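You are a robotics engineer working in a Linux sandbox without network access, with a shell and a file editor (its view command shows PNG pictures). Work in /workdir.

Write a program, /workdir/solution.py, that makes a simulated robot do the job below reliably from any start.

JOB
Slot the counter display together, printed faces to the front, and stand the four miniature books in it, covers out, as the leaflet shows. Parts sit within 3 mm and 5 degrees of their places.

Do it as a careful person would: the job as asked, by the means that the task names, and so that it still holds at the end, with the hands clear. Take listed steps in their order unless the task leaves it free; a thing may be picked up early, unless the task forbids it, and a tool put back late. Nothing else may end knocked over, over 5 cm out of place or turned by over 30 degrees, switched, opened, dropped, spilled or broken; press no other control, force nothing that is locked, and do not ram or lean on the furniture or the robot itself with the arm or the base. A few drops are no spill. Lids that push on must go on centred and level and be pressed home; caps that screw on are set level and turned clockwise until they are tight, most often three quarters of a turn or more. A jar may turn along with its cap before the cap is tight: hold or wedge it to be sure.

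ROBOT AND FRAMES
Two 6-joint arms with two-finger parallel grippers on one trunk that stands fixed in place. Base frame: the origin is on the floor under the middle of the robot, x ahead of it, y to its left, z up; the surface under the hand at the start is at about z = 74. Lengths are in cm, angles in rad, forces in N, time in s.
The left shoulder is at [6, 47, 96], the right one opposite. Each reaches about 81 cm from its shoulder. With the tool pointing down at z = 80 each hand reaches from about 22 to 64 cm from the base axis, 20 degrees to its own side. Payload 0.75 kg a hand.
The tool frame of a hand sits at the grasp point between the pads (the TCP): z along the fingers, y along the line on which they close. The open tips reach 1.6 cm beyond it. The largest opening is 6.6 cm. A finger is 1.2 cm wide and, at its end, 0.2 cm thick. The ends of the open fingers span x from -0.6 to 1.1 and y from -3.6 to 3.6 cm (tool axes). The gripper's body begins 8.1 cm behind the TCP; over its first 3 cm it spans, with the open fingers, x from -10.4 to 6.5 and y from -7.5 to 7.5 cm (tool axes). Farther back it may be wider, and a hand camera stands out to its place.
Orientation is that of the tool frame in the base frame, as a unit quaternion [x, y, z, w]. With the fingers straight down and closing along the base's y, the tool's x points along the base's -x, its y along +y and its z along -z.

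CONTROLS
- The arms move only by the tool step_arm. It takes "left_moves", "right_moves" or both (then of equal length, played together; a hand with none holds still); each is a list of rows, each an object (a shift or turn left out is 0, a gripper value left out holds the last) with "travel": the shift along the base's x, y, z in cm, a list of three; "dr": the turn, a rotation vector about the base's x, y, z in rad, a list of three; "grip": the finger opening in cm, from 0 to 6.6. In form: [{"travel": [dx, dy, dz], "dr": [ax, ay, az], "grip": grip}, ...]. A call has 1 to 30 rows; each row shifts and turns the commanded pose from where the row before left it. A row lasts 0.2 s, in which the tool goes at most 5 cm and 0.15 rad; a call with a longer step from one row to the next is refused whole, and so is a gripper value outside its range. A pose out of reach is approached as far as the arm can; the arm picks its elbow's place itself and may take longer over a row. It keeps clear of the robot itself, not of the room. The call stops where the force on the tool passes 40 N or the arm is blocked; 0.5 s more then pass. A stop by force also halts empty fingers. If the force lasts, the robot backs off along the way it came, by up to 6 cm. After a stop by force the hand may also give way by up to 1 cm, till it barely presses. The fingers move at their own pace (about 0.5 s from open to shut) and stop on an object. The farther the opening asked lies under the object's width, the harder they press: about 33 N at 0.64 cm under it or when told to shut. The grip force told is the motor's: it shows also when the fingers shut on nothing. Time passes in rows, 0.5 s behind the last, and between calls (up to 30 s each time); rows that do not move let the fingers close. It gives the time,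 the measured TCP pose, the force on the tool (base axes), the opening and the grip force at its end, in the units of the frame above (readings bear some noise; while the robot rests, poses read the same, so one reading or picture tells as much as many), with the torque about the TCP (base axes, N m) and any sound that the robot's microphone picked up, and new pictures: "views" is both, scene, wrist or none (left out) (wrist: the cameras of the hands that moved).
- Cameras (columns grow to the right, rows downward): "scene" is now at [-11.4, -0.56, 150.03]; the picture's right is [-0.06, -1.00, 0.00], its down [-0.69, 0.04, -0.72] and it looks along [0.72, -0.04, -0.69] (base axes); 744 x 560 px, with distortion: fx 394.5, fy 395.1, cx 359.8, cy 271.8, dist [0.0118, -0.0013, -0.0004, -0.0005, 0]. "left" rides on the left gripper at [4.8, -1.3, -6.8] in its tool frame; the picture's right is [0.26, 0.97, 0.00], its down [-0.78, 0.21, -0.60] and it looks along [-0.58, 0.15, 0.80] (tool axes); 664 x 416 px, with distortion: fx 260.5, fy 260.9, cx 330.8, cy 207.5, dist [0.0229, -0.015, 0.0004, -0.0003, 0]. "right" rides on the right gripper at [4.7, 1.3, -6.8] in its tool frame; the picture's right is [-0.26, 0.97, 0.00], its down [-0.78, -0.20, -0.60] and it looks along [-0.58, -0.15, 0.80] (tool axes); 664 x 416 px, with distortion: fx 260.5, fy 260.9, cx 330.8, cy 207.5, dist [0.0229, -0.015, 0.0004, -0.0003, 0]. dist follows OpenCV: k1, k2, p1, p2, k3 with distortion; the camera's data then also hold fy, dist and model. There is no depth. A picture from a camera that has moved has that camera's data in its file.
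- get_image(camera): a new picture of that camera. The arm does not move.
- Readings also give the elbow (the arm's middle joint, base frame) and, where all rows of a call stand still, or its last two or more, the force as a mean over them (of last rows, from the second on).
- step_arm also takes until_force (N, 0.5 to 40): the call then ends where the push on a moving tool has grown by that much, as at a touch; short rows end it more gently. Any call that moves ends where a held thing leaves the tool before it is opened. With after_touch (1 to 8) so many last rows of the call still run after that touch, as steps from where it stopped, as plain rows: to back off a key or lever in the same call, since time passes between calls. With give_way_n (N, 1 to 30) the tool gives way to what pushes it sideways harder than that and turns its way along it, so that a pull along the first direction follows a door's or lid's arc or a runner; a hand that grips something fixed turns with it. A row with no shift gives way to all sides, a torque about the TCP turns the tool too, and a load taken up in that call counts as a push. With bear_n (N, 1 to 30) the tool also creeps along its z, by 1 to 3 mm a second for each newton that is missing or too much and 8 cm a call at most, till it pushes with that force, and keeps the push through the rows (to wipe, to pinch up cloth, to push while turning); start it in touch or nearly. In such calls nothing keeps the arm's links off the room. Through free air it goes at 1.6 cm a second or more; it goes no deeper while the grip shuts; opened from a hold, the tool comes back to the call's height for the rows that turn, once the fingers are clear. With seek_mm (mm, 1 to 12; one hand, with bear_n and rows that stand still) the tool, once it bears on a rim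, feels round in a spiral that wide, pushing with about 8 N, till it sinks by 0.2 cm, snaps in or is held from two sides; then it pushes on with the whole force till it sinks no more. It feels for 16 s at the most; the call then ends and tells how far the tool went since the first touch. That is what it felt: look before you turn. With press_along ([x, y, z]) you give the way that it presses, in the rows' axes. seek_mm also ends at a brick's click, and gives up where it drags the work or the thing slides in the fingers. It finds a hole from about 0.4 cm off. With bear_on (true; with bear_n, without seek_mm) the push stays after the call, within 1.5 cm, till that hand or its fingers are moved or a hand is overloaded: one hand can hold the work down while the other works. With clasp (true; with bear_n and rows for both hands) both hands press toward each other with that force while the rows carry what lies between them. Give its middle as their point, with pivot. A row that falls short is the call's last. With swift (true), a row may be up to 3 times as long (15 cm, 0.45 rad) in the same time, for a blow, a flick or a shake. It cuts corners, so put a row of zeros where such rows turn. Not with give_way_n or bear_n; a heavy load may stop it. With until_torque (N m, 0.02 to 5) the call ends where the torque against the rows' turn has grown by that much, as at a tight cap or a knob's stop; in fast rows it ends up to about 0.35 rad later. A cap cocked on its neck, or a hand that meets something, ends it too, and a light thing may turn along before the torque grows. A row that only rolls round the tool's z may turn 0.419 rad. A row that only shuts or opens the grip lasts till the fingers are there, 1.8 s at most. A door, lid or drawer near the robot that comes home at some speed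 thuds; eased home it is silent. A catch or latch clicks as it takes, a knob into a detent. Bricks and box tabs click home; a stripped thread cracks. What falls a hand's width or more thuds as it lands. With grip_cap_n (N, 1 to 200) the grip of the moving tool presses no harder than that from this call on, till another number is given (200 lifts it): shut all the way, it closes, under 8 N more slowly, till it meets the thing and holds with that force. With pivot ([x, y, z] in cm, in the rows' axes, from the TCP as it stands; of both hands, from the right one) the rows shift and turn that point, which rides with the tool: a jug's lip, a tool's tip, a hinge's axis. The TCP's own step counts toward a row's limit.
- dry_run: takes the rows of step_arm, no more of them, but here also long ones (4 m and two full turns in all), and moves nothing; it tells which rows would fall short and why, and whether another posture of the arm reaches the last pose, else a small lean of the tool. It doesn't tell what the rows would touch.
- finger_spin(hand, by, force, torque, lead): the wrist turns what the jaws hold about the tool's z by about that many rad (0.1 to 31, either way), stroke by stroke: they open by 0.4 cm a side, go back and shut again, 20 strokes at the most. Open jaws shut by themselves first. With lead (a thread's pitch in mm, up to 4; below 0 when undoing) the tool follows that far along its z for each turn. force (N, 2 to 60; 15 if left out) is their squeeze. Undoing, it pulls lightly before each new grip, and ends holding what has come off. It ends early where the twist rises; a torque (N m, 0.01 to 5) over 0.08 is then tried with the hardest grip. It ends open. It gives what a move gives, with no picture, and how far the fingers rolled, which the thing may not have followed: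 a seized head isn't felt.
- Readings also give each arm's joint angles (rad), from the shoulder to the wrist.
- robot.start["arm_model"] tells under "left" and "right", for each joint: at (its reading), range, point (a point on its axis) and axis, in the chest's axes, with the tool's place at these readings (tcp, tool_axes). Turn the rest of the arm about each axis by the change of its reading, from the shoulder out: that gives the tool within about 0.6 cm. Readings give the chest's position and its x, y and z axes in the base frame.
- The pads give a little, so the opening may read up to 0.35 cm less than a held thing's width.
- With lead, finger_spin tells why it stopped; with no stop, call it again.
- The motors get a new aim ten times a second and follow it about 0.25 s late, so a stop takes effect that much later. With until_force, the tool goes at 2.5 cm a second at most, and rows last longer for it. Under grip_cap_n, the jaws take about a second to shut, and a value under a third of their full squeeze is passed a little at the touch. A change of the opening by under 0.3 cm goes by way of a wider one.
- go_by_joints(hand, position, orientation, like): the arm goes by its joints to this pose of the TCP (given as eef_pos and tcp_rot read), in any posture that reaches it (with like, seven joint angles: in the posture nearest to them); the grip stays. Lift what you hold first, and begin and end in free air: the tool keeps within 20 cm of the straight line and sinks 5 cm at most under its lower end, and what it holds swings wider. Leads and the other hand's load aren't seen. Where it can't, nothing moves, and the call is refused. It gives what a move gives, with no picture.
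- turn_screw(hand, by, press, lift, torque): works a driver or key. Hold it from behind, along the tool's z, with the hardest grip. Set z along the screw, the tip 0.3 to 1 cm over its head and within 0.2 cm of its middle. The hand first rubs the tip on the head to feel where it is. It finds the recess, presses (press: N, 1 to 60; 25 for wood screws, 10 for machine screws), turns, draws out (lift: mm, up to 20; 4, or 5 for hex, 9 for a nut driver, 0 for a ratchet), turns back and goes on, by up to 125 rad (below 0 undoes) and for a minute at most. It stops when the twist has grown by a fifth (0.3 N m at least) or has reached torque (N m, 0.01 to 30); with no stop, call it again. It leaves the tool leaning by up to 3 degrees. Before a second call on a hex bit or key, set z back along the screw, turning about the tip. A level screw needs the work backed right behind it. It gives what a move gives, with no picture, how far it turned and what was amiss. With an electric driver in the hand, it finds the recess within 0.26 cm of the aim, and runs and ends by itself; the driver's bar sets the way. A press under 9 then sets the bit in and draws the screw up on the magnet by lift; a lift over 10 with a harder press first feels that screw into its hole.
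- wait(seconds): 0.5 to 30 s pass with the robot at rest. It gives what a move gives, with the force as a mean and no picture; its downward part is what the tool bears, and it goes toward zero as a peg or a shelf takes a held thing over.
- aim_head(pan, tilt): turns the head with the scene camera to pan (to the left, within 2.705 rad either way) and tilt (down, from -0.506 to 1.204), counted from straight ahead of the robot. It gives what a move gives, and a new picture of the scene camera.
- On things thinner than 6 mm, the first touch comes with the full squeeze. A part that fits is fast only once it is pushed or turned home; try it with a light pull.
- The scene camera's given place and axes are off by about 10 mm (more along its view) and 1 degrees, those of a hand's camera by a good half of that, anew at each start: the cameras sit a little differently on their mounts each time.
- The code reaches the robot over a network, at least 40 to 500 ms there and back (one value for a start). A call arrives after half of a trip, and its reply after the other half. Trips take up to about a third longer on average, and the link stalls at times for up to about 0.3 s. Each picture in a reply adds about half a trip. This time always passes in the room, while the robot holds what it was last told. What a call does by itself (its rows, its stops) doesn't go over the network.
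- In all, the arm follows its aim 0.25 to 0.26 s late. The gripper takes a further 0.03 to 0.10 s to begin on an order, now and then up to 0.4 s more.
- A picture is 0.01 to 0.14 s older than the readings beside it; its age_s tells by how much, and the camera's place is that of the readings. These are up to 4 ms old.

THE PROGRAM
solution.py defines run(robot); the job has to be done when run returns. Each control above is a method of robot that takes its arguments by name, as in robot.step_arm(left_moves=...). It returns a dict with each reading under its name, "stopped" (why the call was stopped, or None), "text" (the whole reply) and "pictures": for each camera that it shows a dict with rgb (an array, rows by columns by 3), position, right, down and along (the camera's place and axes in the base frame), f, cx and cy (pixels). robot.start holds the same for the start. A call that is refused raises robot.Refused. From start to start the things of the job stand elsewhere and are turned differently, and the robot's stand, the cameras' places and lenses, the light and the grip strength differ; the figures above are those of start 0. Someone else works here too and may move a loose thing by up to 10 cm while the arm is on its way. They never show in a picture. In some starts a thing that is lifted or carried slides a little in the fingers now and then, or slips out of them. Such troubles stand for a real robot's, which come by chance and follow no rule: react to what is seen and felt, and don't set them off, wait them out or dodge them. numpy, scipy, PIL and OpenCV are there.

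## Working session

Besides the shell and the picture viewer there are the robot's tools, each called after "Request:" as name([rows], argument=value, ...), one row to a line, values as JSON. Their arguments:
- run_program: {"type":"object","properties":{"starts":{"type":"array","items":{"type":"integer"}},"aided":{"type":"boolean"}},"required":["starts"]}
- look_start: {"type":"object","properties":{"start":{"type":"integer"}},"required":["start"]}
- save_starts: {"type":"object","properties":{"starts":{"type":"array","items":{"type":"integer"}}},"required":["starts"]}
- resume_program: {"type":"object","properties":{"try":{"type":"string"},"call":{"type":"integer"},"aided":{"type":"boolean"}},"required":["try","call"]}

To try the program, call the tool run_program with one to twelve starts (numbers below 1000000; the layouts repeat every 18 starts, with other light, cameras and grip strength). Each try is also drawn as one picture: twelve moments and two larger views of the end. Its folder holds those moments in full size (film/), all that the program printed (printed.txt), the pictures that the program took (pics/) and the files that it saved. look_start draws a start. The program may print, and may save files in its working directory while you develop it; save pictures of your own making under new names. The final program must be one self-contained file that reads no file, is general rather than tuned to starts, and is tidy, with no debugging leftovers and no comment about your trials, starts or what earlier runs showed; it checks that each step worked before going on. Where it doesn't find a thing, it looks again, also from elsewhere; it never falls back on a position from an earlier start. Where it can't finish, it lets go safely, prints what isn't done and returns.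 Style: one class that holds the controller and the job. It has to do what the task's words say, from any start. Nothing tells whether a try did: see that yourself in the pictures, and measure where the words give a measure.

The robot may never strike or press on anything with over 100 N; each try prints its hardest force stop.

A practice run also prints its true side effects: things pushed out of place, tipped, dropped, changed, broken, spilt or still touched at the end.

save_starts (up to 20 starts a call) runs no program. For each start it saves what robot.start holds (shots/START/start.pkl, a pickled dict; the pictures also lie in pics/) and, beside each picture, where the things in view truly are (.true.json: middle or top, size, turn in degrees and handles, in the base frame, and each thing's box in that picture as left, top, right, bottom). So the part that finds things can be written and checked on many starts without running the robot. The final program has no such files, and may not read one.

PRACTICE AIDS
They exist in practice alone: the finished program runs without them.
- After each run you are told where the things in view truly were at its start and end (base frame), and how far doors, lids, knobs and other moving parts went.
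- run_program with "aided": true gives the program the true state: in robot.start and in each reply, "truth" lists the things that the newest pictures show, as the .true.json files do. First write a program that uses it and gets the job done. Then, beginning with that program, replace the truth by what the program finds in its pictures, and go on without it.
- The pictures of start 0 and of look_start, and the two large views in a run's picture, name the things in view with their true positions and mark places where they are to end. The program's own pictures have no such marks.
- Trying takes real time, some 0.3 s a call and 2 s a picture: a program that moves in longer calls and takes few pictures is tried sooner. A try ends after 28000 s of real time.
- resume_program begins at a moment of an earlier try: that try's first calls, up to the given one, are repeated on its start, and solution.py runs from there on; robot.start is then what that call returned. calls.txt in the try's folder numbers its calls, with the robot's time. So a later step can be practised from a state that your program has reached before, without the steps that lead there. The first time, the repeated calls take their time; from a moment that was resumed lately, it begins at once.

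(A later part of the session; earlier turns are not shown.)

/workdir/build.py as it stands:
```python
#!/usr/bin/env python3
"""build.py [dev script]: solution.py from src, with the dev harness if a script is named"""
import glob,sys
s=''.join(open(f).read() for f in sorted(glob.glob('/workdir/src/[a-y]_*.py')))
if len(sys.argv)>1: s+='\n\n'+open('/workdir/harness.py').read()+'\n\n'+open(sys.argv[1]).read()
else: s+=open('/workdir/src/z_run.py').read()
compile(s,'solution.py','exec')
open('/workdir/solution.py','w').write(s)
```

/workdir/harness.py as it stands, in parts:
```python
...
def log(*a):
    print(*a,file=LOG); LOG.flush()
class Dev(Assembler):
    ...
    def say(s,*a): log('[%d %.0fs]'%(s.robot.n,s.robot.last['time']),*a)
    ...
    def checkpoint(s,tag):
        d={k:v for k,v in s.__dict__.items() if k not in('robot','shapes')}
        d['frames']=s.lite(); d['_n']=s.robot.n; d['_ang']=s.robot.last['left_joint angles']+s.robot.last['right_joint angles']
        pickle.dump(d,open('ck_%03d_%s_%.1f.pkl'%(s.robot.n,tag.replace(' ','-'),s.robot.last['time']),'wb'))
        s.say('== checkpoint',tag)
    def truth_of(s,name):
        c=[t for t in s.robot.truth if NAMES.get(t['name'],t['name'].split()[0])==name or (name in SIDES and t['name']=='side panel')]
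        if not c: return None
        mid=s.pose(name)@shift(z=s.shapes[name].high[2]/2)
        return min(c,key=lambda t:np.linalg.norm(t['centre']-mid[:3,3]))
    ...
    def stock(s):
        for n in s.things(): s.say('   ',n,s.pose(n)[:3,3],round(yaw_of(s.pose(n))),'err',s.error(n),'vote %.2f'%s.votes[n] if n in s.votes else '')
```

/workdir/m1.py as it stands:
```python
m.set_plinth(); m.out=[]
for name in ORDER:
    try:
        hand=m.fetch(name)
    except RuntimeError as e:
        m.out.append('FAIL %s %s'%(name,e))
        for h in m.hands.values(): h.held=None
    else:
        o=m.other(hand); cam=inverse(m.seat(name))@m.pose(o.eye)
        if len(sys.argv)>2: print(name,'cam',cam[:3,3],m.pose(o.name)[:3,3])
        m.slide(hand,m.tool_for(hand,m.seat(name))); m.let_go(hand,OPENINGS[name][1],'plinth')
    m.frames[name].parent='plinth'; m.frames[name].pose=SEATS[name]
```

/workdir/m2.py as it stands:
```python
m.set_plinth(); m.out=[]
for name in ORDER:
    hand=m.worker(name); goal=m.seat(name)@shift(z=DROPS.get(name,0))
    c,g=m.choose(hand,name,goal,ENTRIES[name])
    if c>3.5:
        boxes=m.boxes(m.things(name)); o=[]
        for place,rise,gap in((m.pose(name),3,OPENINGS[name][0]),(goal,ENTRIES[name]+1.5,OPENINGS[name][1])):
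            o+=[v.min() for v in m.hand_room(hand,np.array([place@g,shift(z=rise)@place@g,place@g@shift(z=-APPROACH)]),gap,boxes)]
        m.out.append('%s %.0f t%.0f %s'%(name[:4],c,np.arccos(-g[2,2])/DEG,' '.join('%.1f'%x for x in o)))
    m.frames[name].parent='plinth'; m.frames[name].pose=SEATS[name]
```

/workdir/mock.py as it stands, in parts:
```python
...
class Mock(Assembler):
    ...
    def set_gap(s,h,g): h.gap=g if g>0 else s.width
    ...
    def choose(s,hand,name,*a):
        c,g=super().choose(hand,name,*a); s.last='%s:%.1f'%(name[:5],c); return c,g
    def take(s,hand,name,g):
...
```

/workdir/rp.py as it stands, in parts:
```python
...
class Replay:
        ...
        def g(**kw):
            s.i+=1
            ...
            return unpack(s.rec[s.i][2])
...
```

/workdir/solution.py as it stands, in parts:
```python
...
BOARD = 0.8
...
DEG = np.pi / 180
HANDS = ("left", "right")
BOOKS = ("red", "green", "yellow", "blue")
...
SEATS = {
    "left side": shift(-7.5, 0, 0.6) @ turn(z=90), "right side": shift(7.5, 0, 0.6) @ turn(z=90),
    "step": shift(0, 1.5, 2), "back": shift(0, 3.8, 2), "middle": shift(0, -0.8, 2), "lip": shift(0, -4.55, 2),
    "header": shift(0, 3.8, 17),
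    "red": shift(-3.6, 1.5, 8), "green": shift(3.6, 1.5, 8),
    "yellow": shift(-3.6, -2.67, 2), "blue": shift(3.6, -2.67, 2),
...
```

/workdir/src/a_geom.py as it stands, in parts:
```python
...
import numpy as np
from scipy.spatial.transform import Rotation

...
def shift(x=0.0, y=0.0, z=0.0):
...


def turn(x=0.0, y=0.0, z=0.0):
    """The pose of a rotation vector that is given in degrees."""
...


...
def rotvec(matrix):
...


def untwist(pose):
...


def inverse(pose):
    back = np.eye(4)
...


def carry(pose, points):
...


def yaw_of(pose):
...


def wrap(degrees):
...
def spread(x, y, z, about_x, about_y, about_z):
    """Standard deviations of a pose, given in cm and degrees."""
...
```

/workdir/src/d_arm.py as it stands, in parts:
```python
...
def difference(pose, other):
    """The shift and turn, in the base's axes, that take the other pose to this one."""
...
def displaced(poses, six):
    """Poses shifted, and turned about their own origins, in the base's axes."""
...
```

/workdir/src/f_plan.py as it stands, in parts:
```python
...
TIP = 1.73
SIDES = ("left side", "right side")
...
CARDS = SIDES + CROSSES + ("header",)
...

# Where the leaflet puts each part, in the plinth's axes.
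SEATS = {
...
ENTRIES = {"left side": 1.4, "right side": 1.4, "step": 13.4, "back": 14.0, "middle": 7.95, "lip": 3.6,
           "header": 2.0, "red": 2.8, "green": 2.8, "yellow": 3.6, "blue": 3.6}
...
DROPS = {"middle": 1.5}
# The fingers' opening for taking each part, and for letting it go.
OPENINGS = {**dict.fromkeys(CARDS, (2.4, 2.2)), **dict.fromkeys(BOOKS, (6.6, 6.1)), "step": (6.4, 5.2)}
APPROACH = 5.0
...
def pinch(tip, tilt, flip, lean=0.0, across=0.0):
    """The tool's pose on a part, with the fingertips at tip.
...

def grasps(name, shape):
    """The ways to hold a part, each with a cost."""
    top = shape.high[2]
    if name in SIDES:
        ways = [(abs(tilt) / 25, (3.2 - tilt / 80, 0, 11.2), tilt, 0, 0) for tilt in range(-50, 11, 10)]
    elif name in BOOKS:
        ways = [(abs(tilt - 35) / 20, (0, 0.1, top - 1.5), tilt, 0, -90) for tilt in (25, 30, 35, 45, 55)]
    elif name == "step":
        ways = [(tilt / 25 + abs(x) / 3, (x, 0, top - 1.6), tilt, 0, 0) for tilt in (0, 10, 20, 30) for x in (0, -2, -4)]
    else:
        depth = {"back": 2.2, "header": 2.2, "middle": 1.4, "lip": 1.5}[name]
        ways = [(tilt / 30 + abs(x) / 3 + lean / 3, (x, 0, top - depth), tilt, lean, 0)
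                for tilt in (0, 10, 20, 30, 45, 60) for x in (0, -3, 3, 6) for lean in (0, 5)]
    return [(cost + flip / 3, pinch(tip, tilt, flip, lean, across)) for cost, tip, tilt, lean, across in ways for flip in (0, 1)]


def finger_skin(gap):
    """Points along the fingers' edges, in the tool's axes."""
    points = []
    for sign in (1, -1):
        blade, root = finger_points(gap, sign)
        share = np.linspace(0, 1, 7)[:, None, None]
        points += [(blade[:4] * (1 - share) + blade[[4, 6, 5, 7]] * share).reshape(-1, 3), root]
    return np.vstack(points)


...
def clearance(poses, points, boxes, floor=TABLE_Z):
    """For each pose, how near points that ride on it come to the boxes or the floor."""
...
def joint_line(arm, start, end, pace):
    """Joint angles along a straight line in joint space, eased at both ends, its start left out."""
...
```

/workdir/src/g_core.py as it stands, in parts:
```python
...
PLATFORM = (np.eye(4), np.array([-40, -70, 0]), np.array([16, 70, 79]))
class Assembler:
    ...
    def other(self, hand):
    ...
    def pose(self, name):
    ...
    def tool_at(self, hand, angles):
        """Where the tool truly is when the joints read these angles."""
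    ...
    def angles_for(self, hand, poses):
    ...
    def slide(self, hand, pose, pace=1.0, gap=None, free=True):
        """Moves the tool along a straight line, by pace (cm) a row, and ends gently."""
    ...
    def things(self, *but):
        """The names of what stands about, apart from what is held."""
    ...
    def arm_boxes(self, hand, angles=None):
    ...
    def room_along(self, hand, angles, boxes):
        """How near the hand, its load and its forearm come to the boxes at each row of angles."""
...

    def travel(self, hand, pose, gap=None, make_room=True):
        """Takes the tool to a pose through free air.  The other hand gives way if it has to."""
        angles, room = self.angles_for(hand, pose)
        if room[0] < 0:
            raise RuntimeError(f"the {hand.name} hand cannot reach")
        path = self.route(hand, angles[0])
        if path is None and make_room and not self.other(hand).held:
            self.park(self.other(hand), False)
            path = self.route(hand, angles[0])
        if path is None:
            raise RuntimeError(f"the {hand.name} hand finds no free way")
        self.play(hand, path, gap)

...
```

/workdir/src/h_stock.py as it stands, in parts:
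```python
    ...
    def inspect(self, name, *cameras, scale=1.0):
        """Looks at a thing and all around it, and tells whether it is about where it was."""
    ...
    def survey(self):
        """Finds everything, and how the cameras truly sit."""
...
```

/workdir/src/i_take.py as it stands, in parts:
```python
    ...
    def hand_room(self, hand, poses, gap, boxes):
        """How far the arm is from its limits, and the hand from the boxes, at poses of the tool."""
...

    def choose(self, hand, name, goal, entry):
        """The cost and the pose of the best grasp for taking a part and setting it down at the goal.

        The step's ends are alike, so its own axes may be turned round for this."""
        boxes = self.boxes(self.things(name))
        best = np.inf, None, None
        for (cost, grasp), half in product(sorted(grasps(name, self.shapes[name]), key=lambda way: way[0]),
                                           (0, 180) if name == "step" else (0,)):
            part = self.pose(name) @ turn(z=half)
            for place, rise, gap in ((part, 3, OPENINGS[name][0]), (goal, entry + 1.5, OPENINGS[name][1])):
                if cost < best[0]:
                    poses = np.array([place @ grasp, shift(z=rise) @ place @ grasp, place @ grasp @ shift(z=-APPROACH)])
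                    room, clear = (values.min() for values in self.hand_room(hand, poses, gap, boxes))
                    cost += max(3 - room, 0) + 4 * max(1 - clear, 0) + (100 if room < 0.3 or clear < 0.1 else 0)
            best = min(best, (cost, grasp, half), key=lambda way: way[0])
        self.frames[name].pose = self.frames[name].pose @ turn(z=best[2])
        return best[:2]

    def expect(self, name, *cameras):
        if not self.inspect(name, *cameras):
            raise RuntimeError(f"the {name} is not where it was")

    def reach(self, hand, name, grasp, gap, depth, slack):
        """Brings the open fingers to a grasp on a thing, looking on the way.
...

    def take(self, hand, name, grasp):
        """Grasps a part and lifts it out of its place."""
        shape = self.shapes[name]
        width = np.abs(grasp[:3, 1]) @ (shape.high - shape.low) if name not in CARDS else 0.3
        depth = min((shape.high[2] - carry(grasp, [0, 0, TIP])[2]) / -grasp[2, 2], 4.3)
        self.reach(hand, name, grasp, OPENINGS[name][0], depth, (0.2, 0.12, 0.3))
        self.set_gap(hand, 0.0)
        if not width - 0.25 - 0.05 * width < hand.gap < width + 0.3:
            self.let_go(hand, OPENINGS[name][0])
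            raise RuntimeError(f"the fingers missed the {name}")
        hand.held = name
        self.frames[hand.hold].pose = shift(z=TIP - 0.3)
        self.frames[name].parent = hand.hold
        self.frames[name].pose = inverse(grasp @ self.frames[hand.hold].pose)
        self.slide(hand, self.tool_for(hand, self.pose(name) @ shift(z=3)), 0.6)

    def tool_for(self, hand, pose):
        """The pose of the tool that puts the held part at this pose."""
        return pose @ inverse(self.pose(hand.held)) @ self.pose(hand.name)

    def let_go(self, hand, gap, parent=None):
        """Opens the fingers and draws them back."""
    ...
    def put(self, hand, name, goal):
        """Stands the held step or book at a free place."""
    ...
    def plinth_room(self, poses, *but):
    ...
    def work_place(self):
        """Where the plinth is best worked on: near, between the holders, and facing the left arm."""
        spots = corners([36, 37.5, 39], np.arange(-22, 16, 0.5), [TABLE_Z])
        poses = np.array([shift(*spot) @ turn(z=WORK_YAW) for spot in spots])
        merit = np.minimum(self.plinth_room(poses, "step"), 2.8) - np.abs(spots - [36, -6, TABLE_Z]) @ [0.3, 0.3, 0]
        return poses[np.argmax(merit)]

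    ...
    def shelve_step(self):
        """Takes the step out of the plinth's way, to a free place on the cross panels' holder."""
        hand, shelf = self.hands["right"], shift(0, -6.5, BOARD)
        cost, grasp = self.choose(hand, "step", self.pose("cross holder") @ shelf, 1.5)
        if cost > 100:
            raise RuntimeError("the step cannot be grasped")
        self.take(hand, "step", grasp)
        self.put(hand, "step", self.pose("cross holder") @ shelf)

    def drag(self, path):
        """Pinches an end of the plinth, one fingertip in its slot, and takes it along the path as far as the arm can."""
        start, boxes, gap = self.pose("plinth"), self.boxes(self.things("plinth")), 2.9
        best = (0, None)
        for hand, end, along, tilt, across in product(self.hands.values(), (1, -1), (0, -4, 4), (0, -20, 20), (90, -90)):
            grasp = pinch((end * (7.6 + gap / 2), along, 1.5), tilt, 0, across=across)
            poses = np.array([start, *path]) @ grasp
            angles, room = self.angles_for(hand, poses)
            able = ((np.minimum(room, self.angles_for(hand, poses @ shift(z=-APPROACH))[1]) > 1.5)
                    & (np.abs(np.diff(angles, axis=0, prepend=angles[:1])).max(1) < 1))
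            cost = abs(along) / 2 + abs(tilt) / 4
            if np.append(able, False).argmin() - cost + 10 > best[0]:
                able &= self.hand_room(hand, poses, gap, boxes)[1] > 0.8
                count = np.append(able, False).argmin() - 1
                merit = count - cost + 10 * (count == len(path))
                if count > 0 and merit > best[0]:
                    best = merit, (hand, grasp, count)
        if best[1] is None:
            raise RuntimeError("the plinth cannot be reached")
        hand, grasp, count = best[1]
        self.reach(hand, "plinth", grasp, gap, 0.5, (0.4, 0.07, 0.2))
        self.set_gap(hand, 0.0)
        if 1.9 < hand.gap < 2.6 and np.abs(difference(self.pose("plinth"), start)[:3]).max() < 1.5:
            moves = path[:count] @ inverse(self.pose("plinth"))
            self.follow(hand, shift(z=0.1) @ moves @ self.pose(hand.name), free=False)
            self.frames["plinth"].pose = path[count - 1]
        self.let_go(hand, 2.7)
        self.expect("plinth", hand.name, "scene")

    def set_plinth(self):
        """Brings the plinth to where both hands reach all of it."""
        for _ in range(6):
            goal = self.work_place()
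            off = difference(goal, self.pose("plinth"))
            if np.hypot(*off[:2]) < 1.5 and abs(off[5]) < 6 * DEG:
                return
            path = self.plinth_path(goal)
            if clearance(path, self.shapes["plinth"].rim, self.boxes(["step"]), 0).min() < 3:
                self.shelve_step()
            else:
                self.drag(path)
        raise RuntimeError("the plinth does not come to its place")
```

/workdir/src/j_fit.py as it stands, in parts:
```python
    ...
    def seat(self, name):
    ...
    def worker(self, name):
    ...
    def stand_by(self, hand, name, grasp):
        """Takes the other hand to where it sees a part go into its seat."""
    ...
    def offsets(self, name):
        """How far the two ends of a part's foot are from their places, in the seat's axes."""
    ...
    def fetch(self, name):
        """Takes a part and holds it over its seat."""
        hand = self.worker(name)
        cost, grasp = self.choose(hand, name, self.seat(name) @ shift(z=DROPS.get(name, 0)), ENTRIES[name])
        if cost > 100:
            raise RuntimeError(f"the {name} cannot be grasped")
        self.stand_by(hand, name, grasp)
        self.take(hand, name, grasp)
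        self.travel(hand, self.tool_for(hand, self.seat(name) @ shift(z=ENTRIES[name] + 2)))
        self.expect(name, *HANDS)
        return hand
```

```bash
cd /workdir && python3 - <<'E'
s=open('src/f_plan.py').read()
a=s.index('def grasps('); b=s.index('def finger_skin')
s=s[:a]+'''def grasps(name, shape, tilts=(25, 30, 35, 45, 55)):
    """The ways to hold a part, each with its cost, the tool's pose for taking it and that for carrying it.

    A card that is taken with a lean straightens up between the fingers."""
    top = shape.high[2]
    if name in SIDES:
        ways = [(abs(tilt) / 25, (3.2 - tilt / 80, 0, 11.2), tilt, 0, 0) for tilt in range(-50, 11, 10)]
    elif name in BOOKS:
        ways = [(abs(tilt - tilts[2]) / 20, (0, 0.1, top - 1.5), tilt, 0, -90) for tilt in tilts]
    elif name == "step":
        ways = [(tilt / 25 + abs(x) / 3, (x, 0, top - 1.6), tilt, 0, 0) for tilt in (0, 10, 20, 30) for x in (0, -2, -4)]
    else:
        ways = [(tilt / 30 + abs(x) / 3 + lean / 3, (x, 0, top - (2.2 if top > 10 and lean < 6 else 1.4)), tilt, lean, 0)
                for tilt in (0, 10, 20, 30, 45, 60) for x in (0, -3, 3, 6) for lean in ((0, 5, 10, 15) if top > 8 else (0,))]
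    return sorted([(cost + flip / 3, pinch(tip, tilt, flip, lean, across), pinch(tip, tilt, flip, 0, across))
                   for cost, tip, tilt, lean, across in ways for flip in (0, 1)], key=lambda way: way[0])


'''+s[b:]
s=s.replace('''OPENINGS = {**dict.fromkeys(CARDS, (2.4, 2.2)), **dict.fromkeys(BOOKS, (6.6, 6.1)), "step": (6.4, 5.2)}''',
'''OPENINGS = {**dict.fromkeys(CARDS, (2.2, 1.2)), **dict.fromkeys(SIDES, (2.2, 2.2)),
            **dict.fromkeys(BOOKS, (6.6, 6.1)), "step": (6.2, 5.0)}''')
open('src/f_plan.py','w').write(s)
s=open('src/i_take.py').read()
a=s.index('    def choose('); b=s.index('    def expect')
s=s[:a]+'''    def choose(self, hand, name, goal, entry, ways=None):
        """The best grasp for taking a part and setting it down at the goal.  A cost over 100 rules it out.

        The step's ends are alike, so its own axes may be turned round for this."""
        boxes = self.boxes(self.things(name))
        best = Record(cost=np.inf)
        for (cost, *grips), half in product(ways or grasps(name, self.shapes[name]), (0, 180) if name == "step" else (0,)):
            part = self.pose(name) @ turn(z=half)
            for tool, rise, gap in zip((part @ grips[0], goal @ grips[1]), (2.5, entry + 1.5), OPENINGS[name]):
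                if cost < best.cost:
                    poses = np.array([tool, shift(z=rise) @ tool, tool @ shift(z=-APPROACH)])
                    room, clear = (values.min() for values in self.hand_room(hand, poses, gap, boxes))
                    cost += max(3 - room, 0) + 4 * max(0.8 - clear, 0) + (100 if room < 0.3 or clear < 0.1 else 0)
            if cost < best.cost:
                best = Record(cost=cost, taking=grips[0], carrying=grips[1], half=half)
        self.frames[name].pose = self.frames[name].pose @ turn(z=best.half)
        return best

'''+s[b:]
a=s.index('    def take('); b=s.index('    def tool_for')
s=s[:a]+'''    def take(self, hand, name, grasp):
        """Grasps a part and lifts it out of its place."""
        if grasp.cost > 100:
            raise RuntimeError(f"there is no way to grasp the {name}")
        shape = self.shapes[name]
        width = np.abs(grasp.taking[:3, 1]) @ (shape.high - shape.low) if name not in CARDS else 0.3
        depth = min((shape.high[2] - carry(grasp.taking, [0, 0, TIP])[2]) / -grasp.taking[2, 2], 3.3)
        self.reach(hand, name, grasp.taking, OPENINGS[name][0], depth, (0.2, 0.12, 0.3))
        self.set_gap(hand, 0.0)
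        if not 0.4 * width < hand.gap < width + 0.3 or hand.gap < width - 0.5:
            self.let_go(hand, OPENINGS[name][0])
            raise RuntimeError(f"the fingers missed the {name}")
        rise = shift(*self.pose(name)[:3, 2] * 2.5)
        hand.held = name
        self.frames[hand.hold].pose = shift(z=TIP - 0.3)
        self.frames[name].parent = hand.hold
        self.frames[name].pose = inverse(grasp.carrying @ self.frames[hand.hold].pose)
        self.slide(hand, rise @ self.pose(hand.name), 0.6, free=False)

'''+s[b:]
a=s.index('        hand, shelf = self.hands["right"]'); b=s.index('    def drag')
s=s[:a]+'''        hand = self.hands["right"]
        self.take(hand, "step", self.choose(hand, "step", self.pose("cross holder") @ SHELF, 1.5))
        self.put(hand, "step", self.pose("cross holder") @ SHELF)

'''+s[b:]
s=s.replace('''                able &= self.hand_room(hand, poses, gap, boxes)[1] > 0.8
''','''                for back in (0, APPROACH):
                    able &= self.hand_room(hand, poses @ shift(z=-back), gap, boxes)[1] > 0.8
''')
s=s.replace('''            if clearance(path, self.shapes["plinth"].rim, self.boxes(["step"]), 0).min() < 3:''',
'''            shelved = np.linalg.norm(difference(self.pose("cross holder") @ SHELF, self.pose("step"))[:3]) < 1.5
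            if not shelved and clearance(path, self.shapes["plinth"].rim, self.boxes(["step"]), 0).min() < 2.5:''')
open('src/i_take.py','w').write(s)
s=open('src/f_plan.py').read()
s=s.replace('''# Where the leaflet puts''','''SHELF = shift(0, -6.5, BOARD)

# Where the leaflet puts''').replace('''}

SHELF''','''}
SHELF''')
open('src/f_plan.py','w').write(s)
s=open('src/j_fit.py').read()
a=s.index('        cost, grasp = self.choose'); b=s.index('        self.take(hand, name, grasp)')
s=s[:a]+'''        grasp = self.choose(hand, name, self.seat(name) @ shift(z=DROPS.get(name, 0)), ENTRIES[name])
        self.stand_by(hand, name, grasp.carrying)
'''+s[b:]
open('src/j_fit.py','w').write(s)
s=open('mock.py').read()
s=s.replace("c,g=super().choose(hand,name,*a); s.last='%s:%.1f'%(name[:5],c); return c,g","g=super().choose(hand,name,*a); s.last='%s:%.1f'%(name[:5],g.cost); return g").replace("-g[2,2]","-g.taking[2,2]")
open('mock.py','w').write(s)
s=open('m2.py').read()
s=s.replace("c,g=m.choose(hand,name,goal,ENTRIES[name])","G=m.choose(hand,name,goal,ENTRIES[name]);c,g=G.cost,G.taking").replace("c>3.5","c>4.5")
open('m2.py','w').write(s)
E
python3 mock.py "exec(open('/workdir/m2.py').read())" | cut -c1-200; python3 mock.py "exec(open('/workdir/m1.py').read())" 0 13 | cut -c1-300
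```

```text
0 [36. -5.] 37s 4cpu 
1 [36.   1.5] 38s 6cpu back 6 t45 1.1 3.5 3.7 3.5
2 [36.36 -0.4 ] 49s 5cpu red 105 t25 13.1 -0.1 9.5 0.6
3 [ 36. -10.] 45s 5cpu red 109 t25 -2.8 2.0 2.0 0.6
4 [ 36. -10.] 18s 5cpu back 6 t15 2.2 3.5 3.0 3.5
5 [36. -7.] 35s 6cpu 
6 [36. -6.] 19s 4cpu 
7 [36. -6.] 36s 5cpu 
8 [36. -6.] 42s 7cpu back 7 t25 1.8 3.5 7.1 3.5
9 [36.  -2.5] 19s 4cpu 
10 [36. -1.] 15s 5cpu back 6 t31 1.6 3.5 7.4 3.5 | gree 104 t35 19.6 0.1 9.6 0.5
11 [36. -6.] 15s 4cpu 
12 [36. -5.] 43s 6cpu 
13 [36. -6.] 47s 6cpu 
14 [36. -6.] 16s 4cpu 
15 [36. -5.] 24s 3cpu 
16 [36. -2.] 45s 6cpu 
17 [52.5 -5. ] 2s 3cpu FAIL the right hand finds no free way @['<module>', 'set_plinth', 'drag', 'drag', 'reach', 'travel']
left side cam [ 13.63 -16.3   19.12] [ 40.99 -14.02  89.18]
right side cam [ -0.   -18.14  16.62] [ 21.52 -17.85  85.88]
step cam [ -0.02 -21.29  27.47] [25.65  3.66 98.14]
back cam [  0.02 -24.26  23.13] [27.4   4.07 96.58]
middle cam [  0.02 -21.28  23.67] [25.13  5.13 95.47]
lip cam [-28.57 -36.41  28.1 ] [ 32.  38. 101.]
header cam [-11.67 -13.87  17.07] [ 38.51   4.5  102.26]
red cam [24.27 -0.04 15.29] [ 28.24 -15.24  94.72]
green cam [18.12 -0.03 17.62] [ 27.   -16.49  95.45]
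yellow cam [25.22 -0.04 23.72] [ 24.12 -13.46  95.55]
blue cam [18.13 -0.03 18.18] [ 24.05 -13.55  90.01]
0 [36. -5.] 334s 52cpu left :0.8 t20 | right:1.2 t30 | step:1.0 t0 | back:1.8 t30 | middl:0.3 t0 | lip:2.3 t0 | heade:0.7 t10 | red:1.2 t35 | green:2.4 t35 | yello:1.8 t35 | blue:1.8 t35
left side cam [  0.   -18.14  16.62] [32.12 -8.27 85.87]
step cam [  0.02 -21.27  27.5 ] [27.4   3.08 99.34]
back cam [  0.02 -24.26  23.13] [27.41  3.07 96.58]
middle cam [  0.01 -21.28  23.67] [25.15  4.14 95.47]
lip cam [  0.02 -21.27  20.64] [23.12  7.36 92.48]
13 [36. -6.] 215s 35cpu left :0.8 t20 | right:1.4 t30 | FAIL right side the left hand finds no free way | step:1.0 t0 | back:1.3 t30 | middl:0.3 t0 | lip:3.2 t20 | heade:0.5 t0 | FAIL header the right hand finds no free way | FAIL red the right hand finds no free way | FAIL green the right hand find
```

```bash
cd /workdir && cat > m3.py <<'E'
_r=Mock.route
def route(s,hand,goal):
    p=_r(s,hand,goal)
    if p is None:
        o=[]
        for n,b in [(n,s.boxes([n])) for n in s.things()]+[('arm',s.arm_boxes(s.other(hand))),('plat',[PLATFORM])]:
            t=s.room_along(hand,np.array([hand.angles,goal]),b)
            if t.min()<1.5: o.append((n,t))
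        print('  noroute',hand.name,hand.held,hand.angles,goal,s.pose(hand.name)[:3,3],s.tool_at(hand,goal)[0][:3,3],o)
    return p
Mock.route=route
exec(open('/workdir/m1.py').read().replace('len(sys.argv)>2','0'))
E
python3 mock.py "exec(open('/workdir/m3.py').read())" 17 | cut -c1-300;python3 mock.py "exec(open('/workdir/m3.py').read())" 13 | cut -c1-300 | head
```

```text
  noroute right None [-0.03 -0.46  2.3   0.58  1.1  -1.32] [0.6  0.95 0.84 0.   1.35 0.11] [ 31.99 -38.02 101.  ] [ 53.25 -14.91  82.23] [('back', array([4.  , 1.32], dtype=float32))]
  noroute right None [-0.03 -0.46  2.3   0.58  1.1  -1.32] [0.6  0.95 0.84 0.   1.35 0.11] [ 31.99 -38.02 101.  ] [ 53.25 -14.91  82.23] [('back', array([4.  , 1.32], dtype=float32))]
17 [52.5 -5. ] 2s 2cpu FAIL the right hand finds no free way @['<module>', '<module>', 'set_plinth', 'drag', 'drag', 'reach', 'travel']
  noroute left right side [ 0.31  0.32  1.78 -0.37  0.58  0.68] [ 1.22  0.87  0.79 -0.25  1.01  0.51] [54.9  35.62 90.  ] [ 32.64 -13.21  90.7 ] [('side holder', array([1.1, 4. ], dtype=float32)), ('lip', array([3.3 , 0.18], dtype=float32))]
  noroute left right side [ 0.31  0.32  1.78 -0.37  0.58  0.68] [ 1.22  0.87  0.79 -0.25  1.01  0.51] [54.9  35.62 90.  ] [ 32.64 -13.21  90.7 ] [('side holder', array([1.1, 4. ], dtype=float32)), ('lip', array([3.3 , 0.18], dtype=float32))]
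  noroute right None [ 1.08  0.45  1.74 -0.17  0.63 -2.73] [ 0.58  0.55  1.37 -0.    1.22 -0.98] [31.13 -4.39 84.53] [ 47.1  -20.3   88.13] [('right side', array([1.32, 4.  ], dtype=float32)), ('back', array([0.73, 4.  ], dtype=float32))]
  noroute right None [ 1.08  0.45  1.74 -0.17  0.63 -2.73] [ 0.58  0.55  1.37 -0.    1.22 -0.98] [31.13 -4.39 84.53] [ 47.1  -20.3   88.13] [('right side', array([1.32, 4.  ], dtype=float32)), ('back', array([0.73, 4.  ], dtype=float32))]
  noroute right None [ 1.08  0.45  1.74 -0.17  0.63 -2.73] [ 1.14 -0.01  1.92 -0.27  0.83  0.77] [31.13 -4.39 84.53] [ 26.96 -10.67  97.92] [('right side', array([1.32, 4.  ], dtype=float32)), ('header', array([0.43, 4.  ], dtype=float32)), ('back', array([0.73, 4.  ], dtype=float32))]
  noroute right None [ 1.08  0.45  1.74 -0.17  0.63 -2.73] [ 1.14 -0.01  1.92 -0.27  0.83  0.77] [31.13 -4.39 84.53] [ 26.96 -10.67  97.92] [('right side', array([1.32, 4.  ], dtype=float32)), ('header', array([0.43, 4.  ], dtype=float32)), ('back', array([0.73, 4.  ], dtype=float32))]
  noroute right None [ 1.08  0.45  1.74 -0.17  0.63 -2.73] [ 0.93 -0.18  2.2   0.07  0.67  0.02] [31.13 -4.39 84.53] [ 26.97 -17.49  95.45] [('right side', array([1.32, 4.  ], dtype=float32)), ('header', array([0.43, 4.  ], dtype=float32)), ('back', array([0.73, 4.  ], dtype=float32))]
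  noroute right None [ 1.08  0.45  1.74 -0.17  0.63 -2.73] [ 0.93 -0.18  2.2   0.07  0.67  0.02] [31.13 -4.39 84.53] [ 26.97 -17.49  95.45] [('right side', array([1.32, 4.  ], dtype=float32)), ('header', array([0.43, 4.  ], dtype=float32)), ('back', array([0.73, 4.  ], dtype=float32))]
  noroute right None [ 1.08  0.45  1.74 -0.17  0.63 -2.73] [ 1.04  0.02  2.09 -0.01  0.58  0.18] [31.13 -4.39 84.53] [ 26.88 -11.67  92.48] [('green', array([1.45, 3.86], dtype=float32)), ('right side', array([1.32, 4.  ], dtype=float32)), ('header', array([0.43, 3.12], dtype=float32)), ('back', arr
  noroute right None [ 1.08  0.45  1.74 -0.17  0.63 -2.73] [ 1.04  0.02  2.09 -0.01  0.58  0.18] [31.13 -4.39 84.53] [ 26.88 -11.67  92.48] [('green', array([1.45, 3.86], dtype=float32)), ('right side', array([1.32, 4.  ], dtype=float32)), ('header', array([0.43, 3.12], dtype=float32)), ('back', arr
```

```bash
cd /workdir && python3 - <<'E'
s=open('src/g_core.py').read()
a=s.index('    def route('); b=s.index('    def travel(')
s=s[:a]+'''    def stops(self, hand, angles):
        """Joint angles around these, mostly higher and nearer to the shoulder, that a route may go by."""
        tool = self.tool_at(hand, angles)[0]
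        home = np.append(hand.arm.points[1, :2] - tool[:2, 3], 0)
        home /= np.linalg.norm(home)
        moves = [[0, 0, up] + home * back for up, back in ((4, 0), (9, 0), (15, 0), (5, 4), (10, 5), (15, 7), (20, 12), (8, 12))]
        moves += [-tool[:3, 2] * back for back in (4, 9)]
        poses = [shift(*move) @ tool for move in moves]
        for six in np.random.default_rng(0).standard_normal((50, 6)) * spread(7, 7, 6, 15, 15, 20):
            poses.append(displaced(tool, six + np.append(4 * home + [0, 0, 10], [0, 0, 0])))
        angles, room = self.angles_for(hand, poses)
        return angles[room > 0.5]

    def route(self, hand, goal):
        """A path of joint angles to the goal that keeps clear of everything, or None."""
        boxes = self.boxes(self.things()) + self.arm_boxes(self.other(hand)) + [PLATFORM]
        ends = np.array([hand.angles, goal])
        tight, spots = self.room_along(hand, ends, boxes), self.tool_at(hand, ends)[:, :3, 3]

        def clear(angles):
            away = np.linalg.norm(self.tool_at(hand, angles)[:, None, :3, 3] - spots, axis=2)
            return self.room_along(hand, angles, boxes) >= np.minimum((tight - 0.25 + 0.2 * away).min(1), 2.4)

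        if tight[1] < 0.2:
            return None
        nodes = np.vstack([self.stops(hand, ends[0]), self.stops(hand, goal), [0.3, -0.35, 1.5, 0, 1.5, ends[:, 5].mean()]])
        nodes = np.vstack([ends, nodes[clear(nodes)]])
        lengths = np.linalg.norm((nodes[:, None] - nodes) * [4, 4, 3, 1, 1.5, 1], axis=2) + 0.15
        checked = np.zeros(lengths.shape, bool)
        for _ in range(500):
            onward, way = dijkstra(lengths, indices=1, return_predecessors=True)[1], [0]
            while way[-1] > 1 or len(way) == 1:
                way.append(onward[way[-1]])
            if way[-1] < 0:
                break
            legs = list(zip(way, way[1:]))
            for a, b in sorted(legs, key=min):
                checked[a, b] = checked[a, b] or clear(joint_line(hand.arm, nodes[a], nodes[b], 1.5)).all()
                if not checked[a, b]:
                    lengths[a, b] = lengths[b, a] = 0
                    break
            else:
                return np.vstack([joint_line(hand.arm, nodes[a], nodes[b], 2.4 if hand.held else 3.6) for a, b in legs])
        return None

'''+s[b:]
open('src/g_core.py','w').write(s)
s=open('src/a_geom.py').read()
s=s.replace("from scipy.spatial","from scipy.sparse.csgraph import dijkstra\nfrom scipy.spatial")
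open('src/a_geom.py','w').write(s)
s=open('src/i_take.py').read()
s=s.replace('merit = np.minimum(self.plinth_room(poses, "step"), 2.8) -','merit = 4 * np.minimum(self.plinth_room(poses, "step"), 2.6) -')
open('src/i_take.py','w').write(s)
s=open('src/j_fit.py').read()
s=s.replace('''ENTRIES[name] + 2)))
        self.expect''','''ENTRIES[name] + 2)))
        self.stand_by(hand, name, inverse(self.pose(name)) @ self.pose(hand.name))
        self.expect''')
open('src/j_fit.py','w').write(s)
E
(python3 mock.py "exec(open('/workdir/m3.py').read())" 17 1 4 8 | cut -c1-300 | head -8)& python3 mock.py "exec(open('/workdir/m3.py').read())" 13 14 3 | cut -c1-300 | head -8; wait
```

```text
17 [36. -6.] 326s 73cpu left :0.8 t20 | right:1.4 t30 | step:1.0 t0 | back:1.6 t30 | middl:0.3 t0 | lip:2.3 t0 | heade:0.5 t0 | red:1.2 t35 | green:1.2 t35 | yello:1.8 t35 | blue:1.8 t35
1 [56.9  3. ] 2s 1cpu FAIL maximum recursion depth exceeded @['<module>', '<module>', 'set_plinth', 'drag', 'drag', 'reach', 'travel', 'route', 'route', 'route', 'route', 'route', 'route', 'route', 'route', 'route', 'route', 'route', 'route', 'route', 'route', 'route', 'route', 'route', 'route', 'ro
4 [ 46.2 -12.7] 2s 1cpu FAIL maximum recursion depth exceeded @['<module>', '<module>', 'set_plinth', 'drag', 'drag', 'reach', 'travel', 'route', 'route', 'route', 'route', 'route', 'route', 'route', 'route', 'route', 'route', 'route', 'route', 'route', 'route', 'route', 'route', 'route', 'route', '
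8 [46.6 -2.2] 2s 0cpu step:0.0 t0 | FAIL maximum recursion depth exceeded @['<module>', '<module>', 'set_plinth', 'shelve_step', 'take', 'take', 'reach', 'travel', 'route', 'route', 'route', 'route', 'route', 'route', 'route', 'route', 'route', 'route', 'route', 'route', 'route', 'route', 'route', '
13 [36.  5.] 419s 98cpu left :0.0 t0 | right:0.4 t10 | step:2.7 t20 | back:1.0 t30 | middl:1.3 t10 | lip:3.2 t20 | heade:0.9 t20 | red:1.2 t35 | green:1.2 t35 | yello:2.7 t30 | blue:2.3 t30
14 [54.1  4.6] 2s 0cpu FAIL maximum recursion depth exceeded @['<module>', '<module>', 'set_plinth', 'drag', 'drag', 'reach', 'travel', 'route', 'route', 'route', 'route', 'route', 'route', 'route', 'route', 'route', 'route', 'route', 'route', 'route', 'route', 'route', 'route', 'route', 'route', 'r
3 [ 48.7 -12.1] 2s 0cpu step:0.0 t0 | FAIL maximum recursion depth exceeded @['<module>', '<module>', 'set_plinth', 'shelve_step', 'take', 'take', 'reach', 'travel', 'route', 'route', 'route', 'route', 'route', 'route', 'route', 'route', 'route', 'route', 'route', 'route', 'route', 'route', 'route',
```

```bash
cd /workdir && sed -i 's/^_r=Mock.route/_r=Assembler.route/' m3.py && cat >> harness.py <<'E'
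    def settle(s,hand,pose,slack,*a,**k):
        n=s.robot.n; r=super().settle(hand,pose,slack,*a,**k)
        s.say('  settle',hand.name,r,s.robot.n-n,'calls, off',untwist(inverse(pose)@s.pose(hand.name))*[1,1,1,1/DEG,1/DEG,1/DEG]); return r
    def set_gap(s,hand,gap):
        super().set_gap(hand,gap); s.say('  gap',hand.name,gap,'->',hand.gap)
    def take(s,hand,name,g):
        s.say('TAKE',name,'cost %.1f tilt %.0f'%(g.cost,np.arccos(-g.taking[2,2])/DEG)); super().take(hand,name,g)
    def drag(s,path):
        s.say('DRAG',s.pose('plinth')[:2,3],round(yaw_of(s.pose('plinth'))),'to',path[-1][:2,3]); super().drag(path)
    def true_offset(s,name):
        t,p=s.truth_of(name),s.truth_of('plinth')
        if not t or not p: return '-'
        P=shift(*p['centre'])@turn(z=p['yaw'])@shift(z=-1)
        c=carry(inverse(P@SEATS[name]),t['centre'])-[0,0,s.shapes[name].high[2]/2]
        return '%s yaw %.0f tilt %s'%(c,wrap(t['yaw']+(90 if name in SIDES+BOOKS else 0)-yaw_of(P@SEATS[name])),t['tilt'])
    def report(s,name,tag):
        o=inverse(s.seat(name))@s.pose(name); h=s.shapes[name].high[2]/2
        s.say(tag,name,'ends',*s.offsets(name),'rot',rotvec(o)/DEG,'mid',carry(o,[0,0,h])-[0,0,h],'true',s.true_offset(name),'F',s.robot.last[s.worker(name).name+'_force'])
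    def line_up(s,hand,*a):
        super().line_up(hand,*a); s.report(hand.held,' LINED')
    def push(s,hand,offset):
        super().push(hand,offset); s.report(hand.held,' PUSHED to %.2f'%offset[2,3])
E
cat > d2.py <<'E'
def run(robot):
    a=Dev(robot)
    try:
        a.survey(); a.checkpoint('survey')
        a.set_plinth(); a.stock(); a.checkpoint('plinth')
        for name in SIDES:
            hand=a.fetch(name); a.report(name,'over'); a.checkpoint('over '+name)
            a.line_up(hand,shift(z=1.9),(0.12,0.07,0.2))
            a.push(hand,shift(z=0.7))
            if a.offsets(name)[:,2].max()>1.1: break
            a.push(hand,shift(z=-0.25)@turn(x=2.3 if name=='right side' else -2.3))
            a.let_go(hand,OPENINGS[name][1],'plinth'); a.done.append(name)
            a.inspect(name,*HANDS); a.report(name,'FREE'); a.checkpoint(name)
    except Exception as e: log(traceback.format_exc()); print(repr(e))
E
./build.py d2.py
```

```text
(no output)
```

Request:
run_program(starts=[0,6], aided=true)

```text
start 0: the program ran to its end; ended at 260 s after 121 calls; force stops 0; side effects: display side is still touched; picture: runs/011_start0/film.png
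truly, at the start (base frame, cm): display plinth middle [55.6, 0.5, 75.0], turned 172.0 degrees; side panel middle [54.1, 24.6, 82.5], turned -95.0 degrees; side panel middle [53.4, 17.7, 82.5], turned -95.0 degrees; front lip middle [35.5, -30.0, 76.6], turned -87.0 degrees; middle panel middle [55.2, -28.8, 79.2], turned -87.0 degrees; back panel middle [61.0, -28.5, 83.3], turned -87.0 degrees; card step middle [35.7, -1.2, 77.0], turned -29.0 degrees; header sign middle [49.0, -29.2, 78.8], turned -87.0 degrees; red miniature book middle [42.9, 17.8, 78.9], turned 175.0 degrees; green miniature book middle [38.9, 27.4, 78.9], turned -19.0 degrees; yellow miniature book middle [43.8, 27.2, 78.9], turned 175.0 degrees; blue miniature book middle [36.4, 18.5, 78.9], turned 175.0 degrees; side panel holder middle [47.8, 22.1, 75.1], turned -95.0 degrees; cross panel holder middle [48.5, -29.3, 75.0], turned -87.0 degrees; counter display leaflet middle [77.5, -3.0, 87.3], turned -90.0 degrees
truly, at the end (base frame, cm): display plinth middle [36.5, -4.8, 75.0], turned -136.0 degrees; side panel middle [31.1, -10.0, 84.1], turned -136.0 degrees; side panel middle [41.8, 0.5, 82.3], turned -136.0 degrees; front lip middle [35.5, -30.0, 76.6], turned -87.0 degrees; middle panel middle [55.2, -28.8, 79.2], turned -87.0 degrees; back panel middle [61.0, -28.5, 83.3], turned -87.0 degrees; card step middle [42.0, -29.5, 77.8], turned 94.0 degrees; header sign middle [49.0, -29.2, 78.8], turned -87.0 degrees; red miniature book middle [42.9, 17.8, 78.9], turned 175.0 degrees; green miniature book middle [38.9, 27.4, 78.9], turned -19.0 degrees; yellow miniature book middle [43.8, 27.2, 78.9], turned 175.0 degrees; blue miniature book middle [36.4, 18.5, 78.9], turned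 175.0 degrees; cross panel holder middle [48.5, -29.3, 75.0], turned -87.0 degrees; side panel holder middle [47.8, 22.1, 75.1], turned -95.0 degrees; counter display leaflet middle [77.5, -3.0, 87.3], turned -90.0 degrees
RuntimeError('the right side is not where it was')

start 6: the program ran to its end; ended at 102 s after 51 calls; force stops 0; side effects: display side is still touched; picture: runs/011_start6/film.png
truly, at the start (base frame, cm): display plinth middle [53.1, -3.4, 75.0], turned -61.0 degrees; side panel middle [51.6, 26.9, 82.5], turned -95.0 degrees; side panel middle [50.9, 19.9, 82.5], turned -95.0 degrees; front lip middle [35.3, -32.1, 76.6], turned -89.0 degrees; middle panel middle [55.1, -31.7, 79.2], turned -89.0 degrees; back panel middle [60.9, -31.6, 83.3], turned -89.0 degrees; card step middle [30.3, -41.4, 77.0], turned 89.0 degrees; header sign middle [48.8, -31.8, 78.8], turned -89.0 degrees; red miniature book middle [40.4, 20.1, 78.9], turned 175.0 degrees; green miniature book middle [34.8, 30.1, 78.9], turned 175.0 degrees; yellow miniature book middle [41.3, 29.4, 78.9], turned 175.0 degrees; blue miniature book middle [35.1, 18.7, 78.9], turned -180.0 degrees; cross panel holder middle [48.3, -31.8, 75.0], turned -89.0 degrees; side panel holder middle [45.3, 24.3, 75.1], turned -95.0 degrees
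truly, at the end (base frame, cm): display plinth middle [36.4, -6.6, 75.0], turned -135.0 degrees; side panel middle [51.6, 26.9, 82.5], turned -95.0 degrees; side panel middle [41.8, -1.4, 83.9], turned -135.0 degrees; front lip middle [35.3, -32.1, 76.6], turned -89.0 degrees; middle panel middle [55.1, -31.7, 79.2], turned -89.0 degrees; back panel middle [60.9, -31.6, 83.3], turned -89.0 degrees; card step middle [30.3, -41.4, 77.0], turned 89.0 degrees; header sign middle [48.8, -31.8, 78.8], turned -89.0 degrees; red miniature book middle [40.4, 20.1, 78.9], turned 175.0 degrees; green miniature book middle [34.8, 30.1, 78.9], turned 175.0 degrees; yellow miniature book middle [41.3, 29.4, 78.9], turned 175.0 degrees; blue miniature book middle [35.1, 18.7, 78.9], turned -180.0 degrees; cross panel holder middle [48.3, -31.8, 75.0], turned -89.0 degrees; side panel holder middle [45.3, 24.3, 75.1], turned -95.0 degrees; counter display leaflet middle [76.3, 5.1, 87.3], turned -90.0 degrees
```

```bash
cd /workdir && cat > lg <<'E'
#!/bin/bash
# lg RUN [from-pattern] : compact log
sed -n "/${2:-.}/,\$p" runs/$1*/log.txt | grep -vE '^\[[0-9]+ [0-9]+s\]     |^  File|^    |^Traceback' | sed -e 's/  */ /g; s/\[ /[/g; s/ \]/]/g; s/\([ \[-]\)0\./\1./g; s/-\. /0 /g; s/ \. / 0 /g' | cut -c1-${W:-210}
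E
chmod +x lg; ./lg 011_start0 DRAG; ./lg 011_start6 over | tail -12
```

```text
[33 86s] DRAG [55.94 .59] 172 to [36. -5.]
[37 93s] fit#5 left+scene plinth 471/0.72 moved [. -.03 0 0 0 .11] err [.34 .12 .01] -.1 1.6s
[40 98s] fit#6 left+scene plinth 386/0.61 moved [. .02 0 . 0 -.12] err [.33 .1 .01] -.3 1.1s
[40 98s] settle left True 0 calls, off [.03 .03 0 -.09 -.12 .15]
[42 103s] gap left .0 -> 2.27
[45 111s] gap left 2.7 -> 2.66
[48 113s] fit#7 left+scene plinth 407/0.69 moved [-.63 .33 0 . 0 -.58] err [.18 .02 .] .4 1.3s
[48 113s] == checkpoint plinth
[49 122s] TAKE left side cost .8 tilt 20
[53 128s] fit#8 left+scene left side 142/0.71 moved [.1 .1 0 .25 0 .24] err [.23 .19 -.03] -.1 .8s
[56 131s] fit#9 left+scene left side 145/0.62 moved [0 -.03 0 -.12 0 .04] err [.23 .17 -.03] -.1 .8s
[57 134s] settle left True 1 calls, off [-.03 -.09 -.02 .15 -.12 .16]
[59 138s] gap left .0 -> .19
[65 161s] fit#10 left+right left side 232/0.63 moved [-.05 .05 -.13 -.15 .03 .03] err [.33 0 -.02] .5 .9s
[65 161s] over left side ends [-.26 .06 2.82] [-.26 .03 2.72] rot [.16 .46 -.15] mid [-.19 .03 2.77] true [-.27 -.01 2.8] yaw 0 tilt 0 F [-1.5, .8, -.4]
[65 161s] == checkpoint over left side
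[71 171s] settle left True 6 calls, off [. .01 -.01 -.09 -.06 .03]
[73 171s] fit#11 left+right left side 232/0.66 moved [-.03 -.02 .06 -.07 .16 .2] err [.25 -.05 -.03] .8 1.3s
[73 171s] LINED left side ends [-.01 .06 1.97] [-.01 .08 1.95] rot [.03 .1 .09] mid [. .06 1.96] true [-.06 .07 2.] yaw 0 tilt 0 F [.6, -.5, -1.7]
[76 176s] fit#12 left+right left side 208/0.71 lip 51/0.47 moved [-.08 -.11 -.08 -.18 .13 -.03] err [.33 -.02 .02] .8 .9s
[76 176s] PUSHED to .70 left side ends [. .01 .87] [. .01 .94] rot [-.25 -.33 .04] mid [-.04 .04 .9] true [-.13 -.01 .9] yaw 0 tilt 1 F [1.5, -1.0, 1.3]
[79 180s] fit#13 left+right left side 196/0.75 lip 52/0.50 moved [.03 .1 -.03 .3 -.03 -.04] err [.3 -.06 .] .5 .9s
[79 180s] PUSHED to -.25 left side ends [.01 .05 .26] [.01 .01 .33] rot [-1.88 -.31 -.21] mid [-.03 .28 .29] true [-.14 .28 .3] yaw 0 tilt 2 F [-1.4, .0, 1.7]
[81 185s] gap left 2.2 -> 2.18
[84 187s] fit#14 left+right left side 309/0.73 moved [0 .01 -.19 2.19 .21 -.03] err [.3 -.03 .03] .4 .9s
[84 187s] FREE left side ends [-.06 .07 .01] [-.06 .02 .02] rot [.26 -.04 -.23] mid [-.06 .01 .02] true [-.13 -.01 .] yaw 0 tilt 0 F [4.4, -5.7, .1]
[84 187s] == checkpoint left side
[85 191s] TAKE right side cost 1.2 tilt 30
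[89 197s] fit#15 left+scene right side 143/0.67 moved [.12 .08 .01 .04 -.03 -.29] err [.24 .28 -.01] -.0 .7s
[92 200s] fit#16 left+scene right side 142/0.68 moved [-.03 -.02 0 -.13 -.01 .05] err [.2 .28 -.] .0 .9s
[92 200s] settle left True 0 calls, off [.01 .09 .02 -.39 .13 -.09]
[94 206s] gap left .0 -> .15
[101 232s] fit#17 left+right right side 188/0.53 moved [-.1 .03 -.08 -.17 .61 .01] err [.39 .01 .09] .6 1.0s
[101 232s] over right side ends [.3 .2 3.23] [.3 .17 3.14] rot [-.12 .42 -.15] mid [.36 .2 3.18] true [.34 .08 3.1] yaw 0 tilt 0 F [-1.4, 4.5, .5]
[101 232s] == checkpoint over right side
[109 245s] settle left False 8 calls, off [-.14 .05 -.19 0 -.01 -.27]
[111 245s] fit#18 left+right right side 193/0.50 moved [.06 -.01 .01 .07 -.29 .23] err [.33 -.01 .05] .2 1.0s
[119 258s] settle left False 8 calls, off [.09 .13 .15 -.19 .25 .22]
[121 258s] fit#19 left+right right side 201/0.49 moved [. 0 . 0 . .] err [.36 .05 -.05] .6 1.0s
[121 258s] fit#20 left+right right side 200/0.50 moved [. 0 . 0 . .] err [.36 .05 -.05] .6 1.1s
RuntimeError: the right side is not where it was

[41 88s] over left side ends [.36 -.4 3.17] [.36 -.49 3.01] rot [-.85 .77 -.44] mid [.46 -.33 3.09] true [.35 -.36 3.1] yaw 0 tilt 1 F [-3.5, 4.4, -.2]
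[41 88s] == checkpoint over left side
[46 97s] settle left True 5 calls, off [-.11 .09 -.15 .17 -.15 -.11]
[48 97s] fit#8 left+right left side 246/0.68 lip 48/0.47 moved [.03 -.09 -.02 -.05 -.07 .03] err [.16 -.19 .06] -.6 1.4s
[48 97s] LINED left side ends [.1 -.05 2.03] [.1 -.04 2.07] rot [-.25 -.21 .04] mid [.08 -.01 2.05] true [. 0 2.] yaw 1 tilt 0 F [2.8, -4.3, .8]
[51 101s] fit#9 left+right left side 245/0.75 lip 46/0.48 moved [.01 -.02 .04 -.04 .02 .09] err [.16 -.2 -.01] .3 1.2s
[51 101s] PUSHED to .70 left side ends [.31 -.01 1.5] [.31 -.04 1.65] rot [-.25 -.71 -.13] mid [.21 .01 1.57] true [.14 0 1.6] yaw 0 tilt 1 F [.8, -1.2, 1.4]
```

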